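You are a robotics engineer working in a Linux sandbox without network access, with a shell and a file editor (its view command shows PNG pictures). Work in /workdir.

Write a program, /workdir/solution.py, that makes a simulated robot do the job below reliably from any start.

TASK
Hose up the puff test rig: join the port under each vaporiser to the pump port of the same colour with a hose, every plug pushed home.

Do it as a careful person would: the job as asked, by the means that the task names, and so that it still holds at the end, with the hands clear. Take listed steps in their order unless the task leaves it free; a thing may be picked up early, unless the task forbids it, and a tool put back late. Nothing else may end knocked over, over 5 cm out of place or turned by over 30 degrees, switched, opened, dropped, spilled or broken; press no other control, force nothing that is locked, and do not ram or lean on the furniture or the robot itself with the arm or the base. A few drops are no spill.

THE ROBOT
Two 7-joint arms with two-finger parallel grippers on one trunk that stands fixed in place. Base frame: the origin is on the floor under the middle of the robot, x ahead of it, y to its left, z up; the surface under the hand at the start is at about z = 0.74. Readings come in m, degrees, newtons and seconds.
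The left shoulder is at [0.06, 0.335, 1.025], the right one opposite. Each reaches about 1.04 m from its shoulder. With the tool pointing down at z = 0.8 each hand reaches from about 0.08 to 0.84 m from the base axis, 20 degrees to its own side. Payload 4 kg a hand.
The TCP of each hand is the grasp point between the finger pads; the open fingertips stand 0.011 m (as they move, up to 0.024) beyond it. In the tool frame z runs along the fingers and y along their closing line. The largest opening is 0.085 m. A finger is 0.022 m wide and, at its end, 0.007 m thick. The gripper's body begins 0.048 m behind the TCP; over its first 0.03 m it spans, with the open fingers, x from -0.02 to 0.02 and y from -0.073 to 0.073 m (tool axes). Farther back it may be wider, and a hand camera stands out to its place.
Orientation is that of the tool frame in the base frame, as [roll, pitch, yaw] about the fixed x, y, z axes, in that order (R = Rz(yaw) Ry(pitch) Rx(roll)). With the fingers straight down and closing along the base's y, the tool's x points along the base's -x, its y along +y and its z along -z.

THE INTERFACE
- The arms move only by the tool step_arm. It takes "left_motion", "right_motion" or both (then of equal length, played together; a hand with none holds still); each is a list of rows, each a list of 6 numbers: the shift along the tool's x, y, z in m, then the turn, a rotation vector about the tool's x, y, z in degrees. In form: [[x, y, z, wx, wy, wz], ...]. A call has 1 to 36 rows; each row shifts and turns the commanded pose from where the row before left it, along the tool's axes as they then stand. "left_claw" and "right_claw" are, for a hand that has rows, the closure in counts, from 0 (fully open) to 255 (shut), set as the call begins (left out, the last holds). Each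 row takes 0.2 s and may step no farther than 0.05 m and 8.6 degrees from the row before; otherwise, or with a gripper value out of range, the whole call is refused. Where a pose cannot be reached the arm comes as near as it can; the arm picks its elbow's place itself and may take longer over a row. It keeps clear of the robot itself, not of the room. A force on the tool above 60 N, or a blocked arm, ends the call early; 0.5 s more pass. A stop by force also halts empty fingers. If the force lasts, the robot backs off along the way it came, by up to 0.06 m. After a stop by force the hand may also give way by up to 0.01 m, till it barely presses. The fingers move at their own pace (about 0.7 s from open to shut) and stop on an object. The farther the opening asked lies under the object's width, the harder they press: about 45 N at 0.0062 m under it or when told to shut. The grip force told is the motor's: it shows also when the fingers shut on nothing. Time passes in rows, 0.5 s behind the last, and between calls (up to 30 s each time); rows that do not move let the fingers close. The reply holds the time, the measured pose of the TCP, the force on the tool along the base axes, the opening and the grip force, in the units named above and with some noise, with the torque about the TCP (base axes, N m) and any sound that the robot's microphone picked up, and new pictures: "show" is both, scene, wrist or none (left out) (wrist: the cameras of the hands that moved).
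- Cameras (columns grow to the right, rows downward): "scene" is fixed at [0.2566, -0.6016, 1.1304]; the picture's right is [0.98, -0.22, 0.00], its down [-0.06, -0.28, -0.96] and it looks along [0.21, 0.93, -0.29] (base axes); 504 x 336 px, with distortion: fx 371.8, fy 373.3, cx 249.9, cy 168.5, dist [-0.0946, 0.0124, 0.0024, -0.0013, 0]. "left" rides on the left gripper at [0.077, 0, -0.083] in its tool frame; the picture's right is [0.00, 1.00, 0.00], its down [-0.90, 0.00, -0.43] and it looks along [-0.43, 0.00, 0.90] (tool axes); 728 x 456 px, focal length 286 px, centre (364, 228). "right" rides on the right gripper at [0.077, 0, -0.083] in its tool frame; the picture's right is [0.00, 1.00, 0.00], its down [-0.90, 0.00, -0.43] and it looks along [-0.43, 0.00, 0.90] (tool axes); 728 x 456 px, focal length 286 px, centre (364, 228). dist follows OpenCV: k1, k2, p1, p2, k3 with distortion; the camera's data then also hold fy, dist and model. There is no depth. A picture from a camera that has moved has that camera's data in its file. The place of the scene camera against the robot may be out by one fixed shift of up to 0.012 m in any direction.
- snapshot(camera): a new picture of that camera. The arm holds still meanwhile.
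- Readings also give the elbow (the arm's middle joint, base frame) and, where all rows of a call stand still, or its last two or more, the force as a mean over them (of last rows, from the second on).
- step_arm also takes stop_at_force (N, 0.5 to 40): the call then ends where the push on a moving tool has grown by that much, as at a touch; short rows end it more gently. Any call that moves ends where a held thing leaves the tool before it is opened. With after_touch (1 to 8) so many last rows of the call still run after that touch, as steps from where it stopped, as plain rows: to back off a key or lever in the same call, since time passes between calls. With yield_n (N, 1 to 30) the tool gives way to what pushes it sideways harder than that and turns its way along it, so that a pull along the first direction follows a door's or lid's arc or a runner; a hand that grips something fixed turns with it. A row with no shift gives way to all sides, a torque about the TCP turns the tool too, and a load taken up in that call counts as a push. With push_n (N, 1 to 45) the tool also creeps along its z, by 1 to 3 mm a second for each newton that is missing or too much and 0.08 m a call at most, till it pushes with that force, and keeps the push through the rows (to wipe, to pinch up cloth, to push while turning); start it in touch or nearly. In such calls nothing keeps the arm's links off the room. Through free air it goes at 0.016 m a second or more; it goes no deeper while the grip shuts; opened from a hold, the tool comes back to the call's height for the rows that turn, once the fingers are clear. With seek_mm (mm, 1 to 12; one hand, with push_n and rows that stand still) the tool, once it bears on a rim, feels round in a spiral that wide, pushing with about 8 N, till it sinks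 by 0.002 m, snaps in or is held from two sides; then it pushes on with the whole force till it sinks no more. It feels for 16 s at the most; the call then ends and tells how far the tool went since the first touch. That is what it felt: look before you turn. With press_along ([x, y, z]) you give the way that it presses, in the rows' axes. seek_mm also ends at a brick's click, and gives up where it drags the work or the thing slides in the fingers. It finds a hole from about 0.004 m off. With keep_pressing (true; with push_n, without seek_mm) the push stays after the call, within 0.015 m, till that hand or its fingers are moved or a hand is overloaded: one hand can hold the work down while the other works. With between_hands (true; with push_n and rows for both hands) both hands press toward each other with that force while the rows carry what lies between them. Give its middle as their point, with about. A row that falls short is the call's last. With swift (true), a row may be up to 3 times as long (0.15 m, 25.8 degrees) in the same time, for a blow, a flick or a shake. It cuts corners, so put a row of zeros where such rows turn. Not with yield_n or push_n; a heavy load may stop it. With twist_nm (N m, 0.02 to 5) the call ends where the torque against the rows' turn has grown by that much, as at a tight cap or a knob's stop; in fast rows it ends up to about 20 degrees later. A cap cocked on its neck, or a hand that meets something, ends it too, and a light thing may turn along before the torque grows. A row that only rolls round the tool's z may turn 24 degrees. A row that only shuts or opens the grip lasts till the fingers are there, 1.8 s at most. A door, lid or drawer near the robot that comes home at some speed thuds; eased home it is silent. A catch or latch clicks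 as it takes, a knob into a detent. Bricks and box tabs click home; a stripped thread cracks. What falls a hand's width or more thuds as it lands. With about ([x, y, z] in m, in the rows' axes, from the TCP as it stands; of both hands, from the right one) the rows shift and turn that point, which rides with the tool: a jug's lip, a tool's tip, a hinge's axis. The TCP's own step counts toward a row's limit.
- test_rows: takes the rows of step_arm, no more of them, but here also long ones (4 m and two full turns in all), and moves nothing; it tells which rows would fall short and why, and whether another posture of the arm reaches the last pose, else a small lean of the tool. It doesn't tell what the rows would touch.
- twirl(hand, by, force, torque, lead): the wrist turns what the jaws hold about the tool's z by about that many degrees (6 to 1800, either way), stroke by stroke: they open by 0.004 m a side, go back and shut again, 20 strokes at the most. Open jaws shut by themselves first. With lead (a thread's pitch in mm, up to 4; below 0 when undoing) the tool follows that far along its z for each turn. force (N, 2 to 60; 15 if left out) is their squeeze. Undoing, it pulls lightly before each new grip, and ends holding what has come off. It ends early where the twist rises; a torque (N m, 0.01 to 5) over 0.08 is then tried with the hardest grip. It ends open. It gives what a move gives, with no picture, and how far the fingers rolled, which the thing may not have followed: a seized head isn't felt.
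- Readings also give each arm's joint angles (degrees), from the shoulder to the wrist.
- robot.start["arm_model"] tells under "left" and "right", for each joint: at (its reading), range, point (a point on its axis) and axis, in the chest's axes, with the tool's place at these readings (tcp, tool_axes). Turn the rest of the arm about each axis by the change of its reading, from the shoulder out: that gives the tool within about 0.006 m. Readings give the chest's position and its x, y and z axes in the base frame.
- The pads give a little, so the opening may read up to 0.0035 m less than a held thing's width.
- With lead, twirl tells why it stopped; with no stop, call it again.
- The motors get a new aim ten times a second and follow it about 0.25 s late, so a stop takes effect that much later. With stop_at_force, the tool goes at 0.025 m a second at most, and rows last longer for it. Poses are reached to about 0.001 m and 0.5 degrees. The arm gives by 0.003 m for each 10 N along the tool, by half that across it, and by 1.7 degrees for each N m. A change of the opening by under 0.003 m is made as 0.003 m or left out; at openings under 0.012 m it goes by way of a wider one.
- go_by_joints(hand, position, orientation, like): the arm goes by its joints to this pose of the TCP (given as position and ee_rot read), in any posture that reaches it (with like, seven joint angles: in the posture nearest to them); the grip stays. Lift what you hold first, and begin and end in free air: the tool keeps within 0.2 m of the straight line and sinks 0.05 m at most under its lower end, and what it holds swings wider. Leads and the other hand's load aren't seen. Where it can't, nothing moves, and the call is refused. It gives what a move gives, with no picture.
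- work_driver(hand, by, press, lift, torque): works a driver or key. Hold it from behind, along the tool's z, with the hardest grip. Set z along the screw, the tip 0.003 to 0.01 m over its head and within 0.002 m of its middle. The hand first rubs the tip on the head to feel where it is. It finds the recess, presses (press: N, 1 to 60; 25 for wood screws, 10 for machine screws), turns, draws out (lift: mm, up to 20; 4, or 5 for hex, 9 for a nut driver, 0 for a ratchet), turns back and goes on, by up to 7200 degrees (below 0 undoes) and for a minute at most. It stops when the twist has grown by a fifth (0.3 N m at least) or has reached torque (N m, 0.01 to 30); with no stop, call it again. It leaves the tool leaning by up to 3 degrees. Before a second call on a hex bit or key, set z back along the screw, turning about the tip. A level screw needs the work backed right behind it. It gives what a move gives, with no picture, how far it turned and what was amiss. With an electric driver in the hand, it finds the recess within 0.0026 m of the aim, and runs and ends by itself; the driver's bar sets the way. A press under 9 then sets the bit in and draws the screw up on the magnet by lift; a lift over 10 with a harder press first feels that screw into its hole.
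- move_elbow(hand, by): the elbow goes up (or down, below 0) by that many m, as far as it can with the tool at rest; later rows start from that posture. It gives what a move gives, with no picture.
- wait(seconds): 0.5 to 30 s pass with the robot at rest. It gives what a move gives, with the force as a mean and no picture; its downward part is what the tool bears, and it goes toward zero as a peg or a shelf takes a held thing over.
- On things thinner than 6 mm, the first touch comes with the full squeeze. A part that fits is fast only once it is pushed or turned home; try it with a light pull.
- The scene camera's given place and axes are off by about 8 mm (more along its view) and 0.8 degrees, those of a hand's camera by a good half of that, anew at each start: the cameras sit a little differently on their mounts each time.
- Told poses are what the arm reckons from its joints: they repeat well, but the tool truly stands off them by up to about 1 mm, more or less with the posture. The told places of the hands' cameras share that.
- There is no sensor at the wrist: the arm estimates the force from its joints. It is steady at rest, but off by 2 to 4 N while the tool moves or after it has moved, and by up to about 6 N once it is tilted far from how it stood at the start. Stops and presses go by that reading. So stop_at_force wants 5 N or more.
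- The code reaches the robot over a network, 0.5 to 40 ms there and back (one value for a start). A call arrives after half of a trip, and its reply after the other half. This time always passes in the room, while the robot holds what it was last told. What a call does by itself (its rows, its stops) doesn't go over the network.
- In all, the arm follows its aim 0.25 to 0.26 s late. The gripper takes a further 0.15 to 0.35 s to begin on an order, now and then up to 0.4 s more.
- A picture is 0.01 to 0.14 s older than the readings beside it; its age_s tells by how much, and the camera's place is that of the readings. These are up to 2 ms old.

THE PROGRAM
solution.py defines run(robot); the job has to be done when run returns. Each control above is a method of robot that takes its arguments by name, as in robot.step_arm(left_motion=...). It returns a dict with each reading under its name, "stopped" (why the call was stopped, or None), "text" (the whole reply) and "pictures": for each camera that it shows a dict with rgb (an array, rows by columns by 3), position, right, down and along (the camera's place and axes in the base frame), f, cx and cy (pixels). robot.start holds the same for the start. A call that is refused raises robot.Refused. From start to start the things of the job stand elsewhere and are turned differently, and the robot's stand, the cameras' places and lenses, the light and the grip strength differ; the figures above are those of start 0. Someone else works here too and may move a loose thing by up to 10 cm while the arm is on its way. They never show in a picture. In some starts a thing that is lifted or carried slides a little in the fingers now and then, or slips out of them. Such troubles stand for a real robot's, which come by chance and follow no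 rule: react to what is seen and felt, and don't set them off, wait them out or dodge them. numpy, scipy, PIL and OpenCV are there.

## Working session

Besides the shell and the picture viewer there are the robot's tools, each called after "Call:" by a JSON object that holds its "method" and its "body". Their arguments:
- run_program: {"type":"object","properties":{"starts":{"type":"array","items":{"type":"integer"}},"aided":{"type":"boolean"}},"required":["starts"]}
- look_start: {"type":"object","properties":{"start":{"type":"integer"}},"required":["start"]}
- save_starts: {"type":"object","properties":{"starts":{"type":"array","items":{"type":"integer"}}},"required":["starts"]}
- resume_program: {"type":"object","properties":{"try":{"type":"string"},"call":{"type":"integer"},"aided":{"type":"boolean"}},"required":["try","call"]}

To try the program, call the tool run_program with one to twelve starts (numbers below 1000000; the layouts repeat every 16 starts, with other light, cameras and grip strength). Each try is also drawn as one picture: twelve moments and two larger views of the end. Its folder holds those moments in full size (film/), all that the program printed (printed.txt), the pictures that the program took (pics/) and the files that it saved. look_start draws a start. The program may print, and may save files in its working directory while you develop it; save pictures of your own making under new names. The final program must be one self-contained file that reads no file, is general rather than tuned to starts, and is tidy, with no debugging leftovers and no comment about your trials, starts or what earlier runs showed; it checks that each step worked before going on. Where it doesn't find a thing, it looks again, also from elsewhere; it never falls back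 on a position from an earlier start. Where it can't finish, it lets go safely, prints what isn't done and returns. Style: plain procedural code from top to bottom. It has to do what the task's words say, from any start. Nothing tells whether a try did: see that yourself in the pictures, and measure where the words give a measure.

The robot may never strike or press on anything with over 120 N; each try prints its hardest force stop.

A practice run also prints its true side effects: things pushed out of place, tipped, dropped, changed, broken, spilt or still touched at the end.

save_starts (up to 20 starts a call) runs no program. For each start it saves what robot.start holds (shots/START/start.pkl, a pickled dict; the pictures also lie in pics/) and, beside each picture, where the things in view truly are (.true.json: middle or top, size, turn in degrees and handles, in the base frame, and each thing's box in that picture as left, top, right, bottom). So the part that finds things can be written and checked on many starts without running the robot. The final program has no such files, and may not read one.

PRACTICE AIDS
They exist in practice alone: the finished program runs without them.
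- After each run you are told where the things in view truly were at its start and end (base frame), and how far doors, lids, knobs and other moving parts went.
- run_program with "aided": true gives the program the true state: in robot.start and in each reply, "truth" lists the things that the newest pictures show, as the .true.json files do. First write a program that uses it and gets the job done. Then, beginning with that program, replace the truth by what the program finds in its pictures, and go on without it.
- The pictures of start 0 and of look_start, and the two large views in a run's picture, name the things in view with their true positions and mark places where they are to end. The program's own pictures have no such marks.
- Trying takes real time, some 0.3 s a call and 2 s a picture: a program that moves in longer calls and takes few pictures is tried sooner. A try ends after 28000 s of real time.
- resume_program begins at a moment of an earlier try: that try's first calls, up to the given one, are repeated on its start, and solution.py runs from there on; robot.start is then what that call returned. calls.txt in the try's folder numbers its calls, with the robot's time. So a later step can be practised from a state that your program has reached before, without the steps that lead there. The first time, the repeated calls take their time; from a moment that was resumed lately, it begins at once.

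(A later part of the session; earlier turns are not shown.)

```bash
cd /workdir && python3 - <<'EOF'
import numpy as np
for run, lo, hi in [('031_start49', 168, 200), ('031_start50', 9, 32), ('031_start52', 210, 240), ('032_start59', 158, 186), ('032_start59', 216, 240), ('031_start51', 120, 135)]:
    t = [0] + [float(l.split()[1]) for l in open(f'runs/{run}/calls.txt') if l.strip()]
    print(run, ' '.join(f'{i}:{t[i] - t[i-1]:.1f}' for i in range(lo, hi)))
EOF
```

```text
031_start49 168:1.9 169:4.9 170:1.7 171:2.6 172:2.1 173:2.1 174:0.7 175:1.9 176:1.1 177:1.7 178:1.6 179:1.1 180:1.5 181:1.9 182:1.1 183:2.5 184:1.1 185:2.1 186:2.9 187:1.8 188:1.9 189:1.8 190:3.9 191:5.1 192:1.7 193:2.8 194:2.0 195:1.9 196:0.7 197:2.1 198:1.1 199:1.4
031_start50 9:1.9 10:2.3 11:5.2 12:1.7 13:2.6 14:2.1 15:2.1 16:0.7 17:2.1 18:1.2 19:1.5 20:2.1 21:1.6 22:2.7 23:0.8 24:1.7 25:1.9 26:1.7 27:4.0 28:4.7 29:1.7 30:2.7 31:2.0
031_start52 210:1.1 211:1.1 212:2.1 213:5.1 214:1.7 215:2.8 216:2.0 217:2.0 218:0.7 219:2.1 220:1.1 221:1.1 222:1.5 223:2.1 224:1.5 225:2.6 226:0.8 227:1.7 228:1.7 229:1.9 230:3.9 231:5.0 232:1.7 233:2.6 234:1.9 235:2.0 236:0.7 237:2.1 238:1.1 239:1.3
032_start59 158:2.7 159:2.0 160:2.1 161:1.2 162:1.9 163:1.1 164:1.6 165:1.6 166:1.1 167:1.5 168:1.9 169:1.1 170:2.5 171:3.3 172:1.7 173:1.9 174:1.7 175:4.0 176:4.9 177:1.7 178:2.7 179:2.0 180:2.0 181:0.7 182:2.1 183:1.2 184:1.3 185:1.6
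032_start59 216:4.9 217:1.7 218:2.6 219:2.1 220:2.1 221:0.7 222:1.9 223:1.2 224:1.5 225:1.9 226:1.5 227:2.6 228:0.7 229:1.7 230:1.9 231:1.8 232:3.9 233:5.3 234:1.7 235:2.9 236:1.9 237:2.1 238:0.7 239:1.9
031_start51 120:4.7 121:1.7 122:2.6 123:2.0 124:1.7 125:1.6 126:1.6 127:4.0 128:3.1 129:1.5 130:4.1 131:1.5 132:0.7 133:1.7 134:2.1
```

```bash
cd /workdir && cp solution.py old/final_031.py && cmp solution.py runs/032_start58/solution.py && cat > solution.py <<'EOF'
def run(robot):
    s = robot.start
    print(s['time_s'], s['left_grip_width'], s['right_grip_width'], s['left_position'], s['right_position'], s['stopped'], [l for l in s['text'].split('\n') if 'heard' in l])
EOF
```

```text
(no output)
```

Call:
{"method": "resume_program", "body": {"try": "031_start50", "call": 20}}

```text
start 50: the program ran to its end; ended at 48 s after 0 calls; force stops 0; side effects: w hose4 a is still touched; picture: runs/033_start50/film.png
truly, at the start (base frame, m): silicone hose middle [0.382, 0.04, 0.743]; hose plug middle [0.384, 0.258, 0.746], turned -74.0 degrees; hose plug middle [0.38, -0.177, 0.746], turned 113.0 degrees; silicone hose middle [0.444, 0.051, 0.743]; hose plug middle [0.441, 0.269, 0.746], turned -73.0 degrees; hose plug middle [0.448, -0.166, 0.746], turned 114.0 degrees; silicone hose middle [0.464, 0.119, 0.743]; hose plug middle [0.452, 0.336, 0.746], turned -70.0 degrees; hose plug middle [0.475, -0.098, 0.746], turned 117.0 degrees; silicone hose middle [0.59, 0.038, 0.745]; hose plug middle [0.509, 0.237, 0.746], turned -1.0 degrees; hose plug middle [0.62, -0.166, 0.746], turned -8.0 degrees; silicone hose middle [0.571, 0.126, 0.743]; hose plug middle [0.56, 0.342, 0.746], turned -131.0 degrees; hose plug middle [0.563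, -0.09, 0.746], turned 61.0 degrees; red tape gun middle [0.558, 0.489, 0.769], turned 10.0 degrees
truly, at the end (base frame, m): silicone hose middle [0.382, 0.04, 0.743]; hose plug middle [0.384, 0.258, 0.746], turned -74.0 degrees; hose plug middle [0.38, -0.177, 0.746], turned 113.0 degrees; silicone hose middle [0.444, 0.051, 0.743]; hose plug middle [0.441, 0.269, 0.746], turned -73.0 degrees; hose plug middle [0.448, -0.166, 0.746], turned 114.0 degrees; silicone hose middle [0.464, 0.119, 0.743]; hose plug middle [0.452, 0.336, 0.746], turned -70.0 degrees; hose plug middle [0.475, -0.098, 0.746], turned 117.0 degrees; silicone hose middle [0.591, 0.039, 0.745]; hose plug middle [0.509, 0.237, 0.746], turned 2.0 degrees; hose plug middle [0.62, -0.166, 0.746], turned -7.0 degrees; silicone hose middle [0.572, 0.126, 0.75]; hose plug middle [0.559, 0.341, 0.771], turned 62.0 degrees; hose plug middle [0.571, -0.09, 0.746], turned 150.0 degrees; red tape gun middle [0.558, 0.489, 0.769], turned 10.0 degrees
48.2 0.0148 0.0219 [0.56, 0.3269, 0.7925] [0.565, -0.0728, 0.7915] None []
```

Call:
{"method": "resume_program", "body": {"try": "031_start49", "call": 181}}

```text
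start 49: the program ran to its end; ended at 368 s after 0 calls; force stops 0; side effects: w hose1 a is still touched; picture: runs/034_start49/film.png
truly, at the start (base frame, m): silicone hose middle [0.391, 0.031, 0.743]; hose plug middle [0.399, 0.249, 0.746], turned -75.0 degrees; hose plug middle [0.383, -0.186, 0.746], turned 112.0 degrees; silicone hose middle [0.448, 0.104, 0.743]; hose plug middle [0.448, 0.321, 0.746], turned -73.0 degrees; hose plug middle [0.448, -0.114, 0.746], turned 114.0 degrees; silicone hose middle [0.592, 0.05, 0.743]; hose plug middle [0.586, 0.267, 0.746], turned -100.0 degrees; hose plug middle [0.593, -0.167, 0.746], turned 74.0 degrees; silicone hose middle [0.5, 0.068, 0.743]; hose plug middle [0.49, 0.285, 0.746], turned -71.0 degrees; hose plug middle [0.51, -0.149, 0.746], turned 116.0 degrees; silicone hose middle [0.592, 0.125, 0.746]; hose plug middle [0.627, 0.34, 0.746], turned 170.0 degrees; hose plug middle [0.562, -0.091, 0.747], turned 177.0 degrees
truly, at the end (base frame, m): silicone hose middle [0.391, 0.031, 0.743]; hose plug middle [0.399, 0.249, 0.746], turned -75.0 degrees; hose plug middle [0.383, -0.186, 0.746], turned 112.0 degrees; silicone hose middle [0.426, 0.095, 0.776]; hose plug middle [0.427, 0.299, 0.838], turned -127.0 degrees; hose plug middle [0.428, -0.116, 0.746], turned 22.0 degrees; silicone hose middle [0.522, 0.128, 0.771]; hose plug middle [0.627, 0.228, 0.785], turned 16.0 degrees; hose plug middle [0.628, 0.02, 0.785], turned 90.0 degrees; silicone hose middle [0.537, 0.054, 0.773]; hose plug middle [0.628, 0.192, 0.785], turned 94.0 degrees; hose plug middle [0.628, -0.087, 0.785], turned 167.0 degrees; silicone hose middle [0.521, 0.038, 0.763]; hose plug middle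 [0.628, 0.12, 0.785], turned -91.0 degrees; hose plug middle [0.628, -0.052, 0.785], turned 90.0 degrees; red tape gun middle [0.558, 0.489, 0.769], turned 10.0 degrees
368.4 0.0148 0.0221 [0.4266, 0.2853, 0.8586] [0.4275, -0.0782, 0.8579] None []
```

Call:
{"method": "resume_program", "body": {"try": "031_start52", "call": 222}}

```text
start 52: the program ran to its end; ended at 455 s after 0 calls; force stops 0; side effects: w hose0 a is still touched; picture: runs/035_start52/film.png
truly, at the start (base frame, m): silicone hose middle [0.384, 0.087, 0.743]; hose plug middle [0.384, 0.304, 0.746], turned -73.0 degrees; hose plug middle [0.384, -0.131, 0.746], turned 114.0 degrees; silicone hose middle [0.445, 0.095, 0.743]; hose plug middle [0.435, 0.307, 0.746], turned -173.0 degrees; hose plug middle [0.501, -0.114, 0.746], turned 127.0 degrees; silicone hose middle [0.458, 0.024, 0.747]; hose plug middle [0.476, 0.242, 0.746], turned -2.0 degrees; hose plug middle [0.444, -0.194, 0.747], turned -4.0 degrees; silicone hose middle [0.537, 0.146, 0.743]; hose plug middle [0.559, 0.363, 0.746], turned -75.0 degrees; hose plug middle [0.515, -0.07, 0.746], turned 117.0 degrees; silicone hose middle [0.595, 0.043, 0.743]; hose plug middle [0.587, 0.26, 0.746], turned -71.0 degrees; hose plug middle [0.602, -0.175, 0.746], turned 116.0 degrees; red tape gun middle [0.558, 0.489, 0.769], turned 10.0 degrees
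truly, at the end (base frame, m): silicone hose middle [0.385, 0.085, 0.752]; hose plug middle [0.383, 0.299, 0.779], turned 10.0 degrees; hose plug middle [0.387, -0.132, 0.746], turned 168.0 degrees; silicone hose middle [0.538, 0.06, 0.771]; hose plug middle [0.628, 0.192, 0.785], turned 142.0 degrees; hose plug middle [0.628, -0.088, 0.785], turned 126.0 degrees; silicone hose middle [0.532, 0.102, 0.768]; hose plug middle [0.628, 0.228, 0.785], turned -89.0 degrees; hose plug middle [0.628, 0.02, 0.785], turned 90.0 degrees; silicone hose middle [0.521, 0.041, 0.762]; hose plug middle [0.628, 0.12, 0.785], turned 138.0 degrees; hose plug middle [0.628, -0.052, 0.785], turned 159.0 degrees; silicone hose middle [0.538, 0.019, 0.772]; hose plug middle [0.628, 0.156, 0.785], turned -124.0 degrees; hose plug middle [0.629, -0.124, 0.785], turned 110.0 degrees; red tape gun middle [0.558, 0.489, 0.769], turned 10.0 degrees
455.2 0.0147 0.0 [0.3835, 0.285, 0.7995] [0.3841, -0.1106, 0.7978] None []
```

Call:
{"method": "resume_program", "body": {"try": "032_start59", "call": 167}}

```text
start 59: the program ran to its end; ended at 340 s after 0 calls; force stops 0; side effects: w hose1 b is still touched; picture: runs/036_start59/film.png
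truly, at the start (base frame, m): silicone hose middle [0.398, 0.093, 0.743]; hose plug middle [0.398, 0.31, 0.746], turned -73.0 degrees; hose plug middle [0.399, -0.125, 0.746], turned 114.0 degrees; silicone hose middle [0.438, 0.087, 0.743]; hose plug middle [0.441, 0.304, 0.746], turned -74.0 degrees; hose plug middle [0.434, -0.131, 0.746], turned 113.0 degrees; silicone hose middle [0.471, 0.064, 0.743]; hose plug middle [0.473, 0.281, 0.746], turned -74.0 degrees; hose plug middle [0.469, -0.154, 0.746], turned 113.0 degrees; silicone hose middle [0.559, 0.119, 0.743]; hose plug middle [0.533, 0.331, 0.746], turned 116.0 degrees; hose plug middle [0.578, -0.092, 0.746], turned -12.0 degrees; silicone hose middle [0.577, 0.053, 0.745]; hose plug middle [0.59, 0.27, 0.746], turned -104.0 degrees; hose plug middle [0.54, -0.161, 0.746], turned 141.0 degrees
truly, at the end (base frame, m): silicone hose middle [0.398, 0.093, 0.743]; hose plug middle [0.398, 0.31, 0.746], turned -73.0 degrees; hose plug middle [0.399, -0.125, 0.746], turned 114.0 degrees; silicone hose middle [0.43, 0.094, 0.776]; hose plug middle [0.427, 0.305, 0.746], turned -152.0 degrees; hose plug middle [0.429, -0.11, 0.838], turned 10.0 degrees; silicone hose middle [0.523, 0.127, 0.769]; hose plug middle [0.628, 0.228, 0.785], turned 90.0 degrees; hose plug middle [0.628, 0.02, 0.785], turned 91.0 degrees; silicone hose middle [0.537, 0.055, 0.771]; hose plug middle [0.627, 0.192, 0.785], turned 103.0 degrees; hose plug middle [0.628, -0.088, 0.784], turned -175.0 degrees; silicone hose middle [0.52, 0.042, 0.763]; hose plug middle [0.628, 0.12, 0.785], turned 147.0 degrees; hose plug middle [0.628, -0.052, 0.784], turned -93.0 degrees; red tape gun middle [0.558, 0.489, 0.769], turned 10.0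 degrees
340.4 0.0 0.0152 [0.4288, 0.2704, 0.8602] [0.4287, -0.0943, 0.8584] None []
```

Call:
{"method": "resume_program", "body": {"try": "032_start59", "call": 225}}

```text
start 59: the program ran to its end; ended at 451 s after 0 calls; force stops 0; side effects: w hose0 b is still touched; picture: runs/037_start59/film.png
truly, at the start (base frame, m): silicone hose middle [0.398, 0.093, 0.743]; hose plug middle [0.398, 0.31, 0.746], turned -73.0 degrees; hose plug middle [0.399, -0.125, 0.746], turned 114.0 degrees; silicone hose middle [0.438, 0.087, 0.743]; hose plug middle [0.441, 0.304, 0.746], turned -74.0 degrees; hose plug middle [0.434, -0.131, 0.746], turned 113.0 degrees; silicone hose middle [0.471, 0.064, 0.743]; hose plug middle [0.473, 0.281, 0.746], turned -74.0 degrees; hose plug middle [0.469, -0.154, 0.746], turned 113.0 degrees; silicone hose middle [0.559, 0.119, 0.743]; hose plug middle [0.533, 0.331, 0.746], turned 116.0 degrees; hose plug middle [0.578, -0.092, 0.746], turned -12.0 degrees; silicone hose middle [0.577, 0.053, 0.745]; hose plug middle [0.59, 0.27, 0.746], turned -104.0 degrees; hose plug middle [0.54, -0.161, 0.746], turned 141.0 degrees
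truly, at the end (base frame, m): silicone hose middle [0.4, 0.093, 0.75]; hose plug middle [0.395, 0.311, 0.746], turned -19.0 degrees; hose plug middle [0.401, -0.123, 0.771], turned -18.0 degrees; silicone hose middle [0.537, 0.02, 0.775]; hose plug middle [0.628, 0.156, 0.785], turned -82.0 degrees; hose plug middle [0.628, -0.124, 0.785], turned 79.0 degrees; silicone hose middle [0.523, 0.127, 0.769]; hose plug middle [0.628, 0.228, 0.785], turned 92.0 degrees; hose plug middle [0.628, 0.02, 0.785], turned 91.0 degrees; silicone hose middle [0.537, 0.055, 0.771]; hose plug middle [0.627, 0.192, 0.785], turned 104.0 degrees; hose plug middle [0.628, -0.088, 0.784], turned -175.0 degrees; silicone hose middle [0.52, 0.042, 0.763]; hose plug middle [0.628, 0.12, 0.785], turned 147.0 degrees; hose plug middle [0.628, -0.052, 0.784], turned -93.0 degrees; red tape gun middle [0.558, 0.489, 0.769], turned 10.0 degrees
450.6 0.0224 0.0152 [0.3997, 0.2939, 0.7921] [0.4002, -0.1027, 0.7914] None []
```

```bash
cd /workdir && cp old/final_031.py solution.py && cmp solution.py runs/032_start58/solution.py && echo restored && wc -l solution.py
```

```text
restored
1056 solution.py
```

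```bash
cd /workdir && cmp solution.py runs/032_start63/solution.py && cmp solution.py runs/031_start48/solution.py && python3 -m py_compile solution.py && echo "final file = the one that ran the 16 tries" && grep -c -E "dbg|truth|open\(|pickle" solution.py; tail -20 solution.py
```

```text
final file = the one that ran the 16 tries
0
        put_down(cell, places)
    rise(cell, SIDE)


def run(robot):
    cell = {'robot': robot, 'now': robot.start, 'filled': {}, 'awkward': [], 'strangers': [], 'tried': []}
    if not ready_posture(cell):
        print('Not done: the arms did not reach their working posture, so no hose is fitted.')
        return
    if not find_rig(cell):
        print('Not done: the two rows of ports were not found, so no hose is fitted.')
        return
    cell['jobs'] = colour_jobs(cell)
    try:
        hose_up(cell)
    except robot.Refused as refusal:
        print('A move was refused:', refusal)
        let_go(cell)
    undone = [f'port {port + 1} of the {hand} row' for hand in SIDE for port in range(5) if cell['filled'].get((hand, port)) != 'home']
    print('Not done: no plug has snapped home in ' + ', '.join(undone) + '.' if undone else 'Done: all ten plugs snapped home.')
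```

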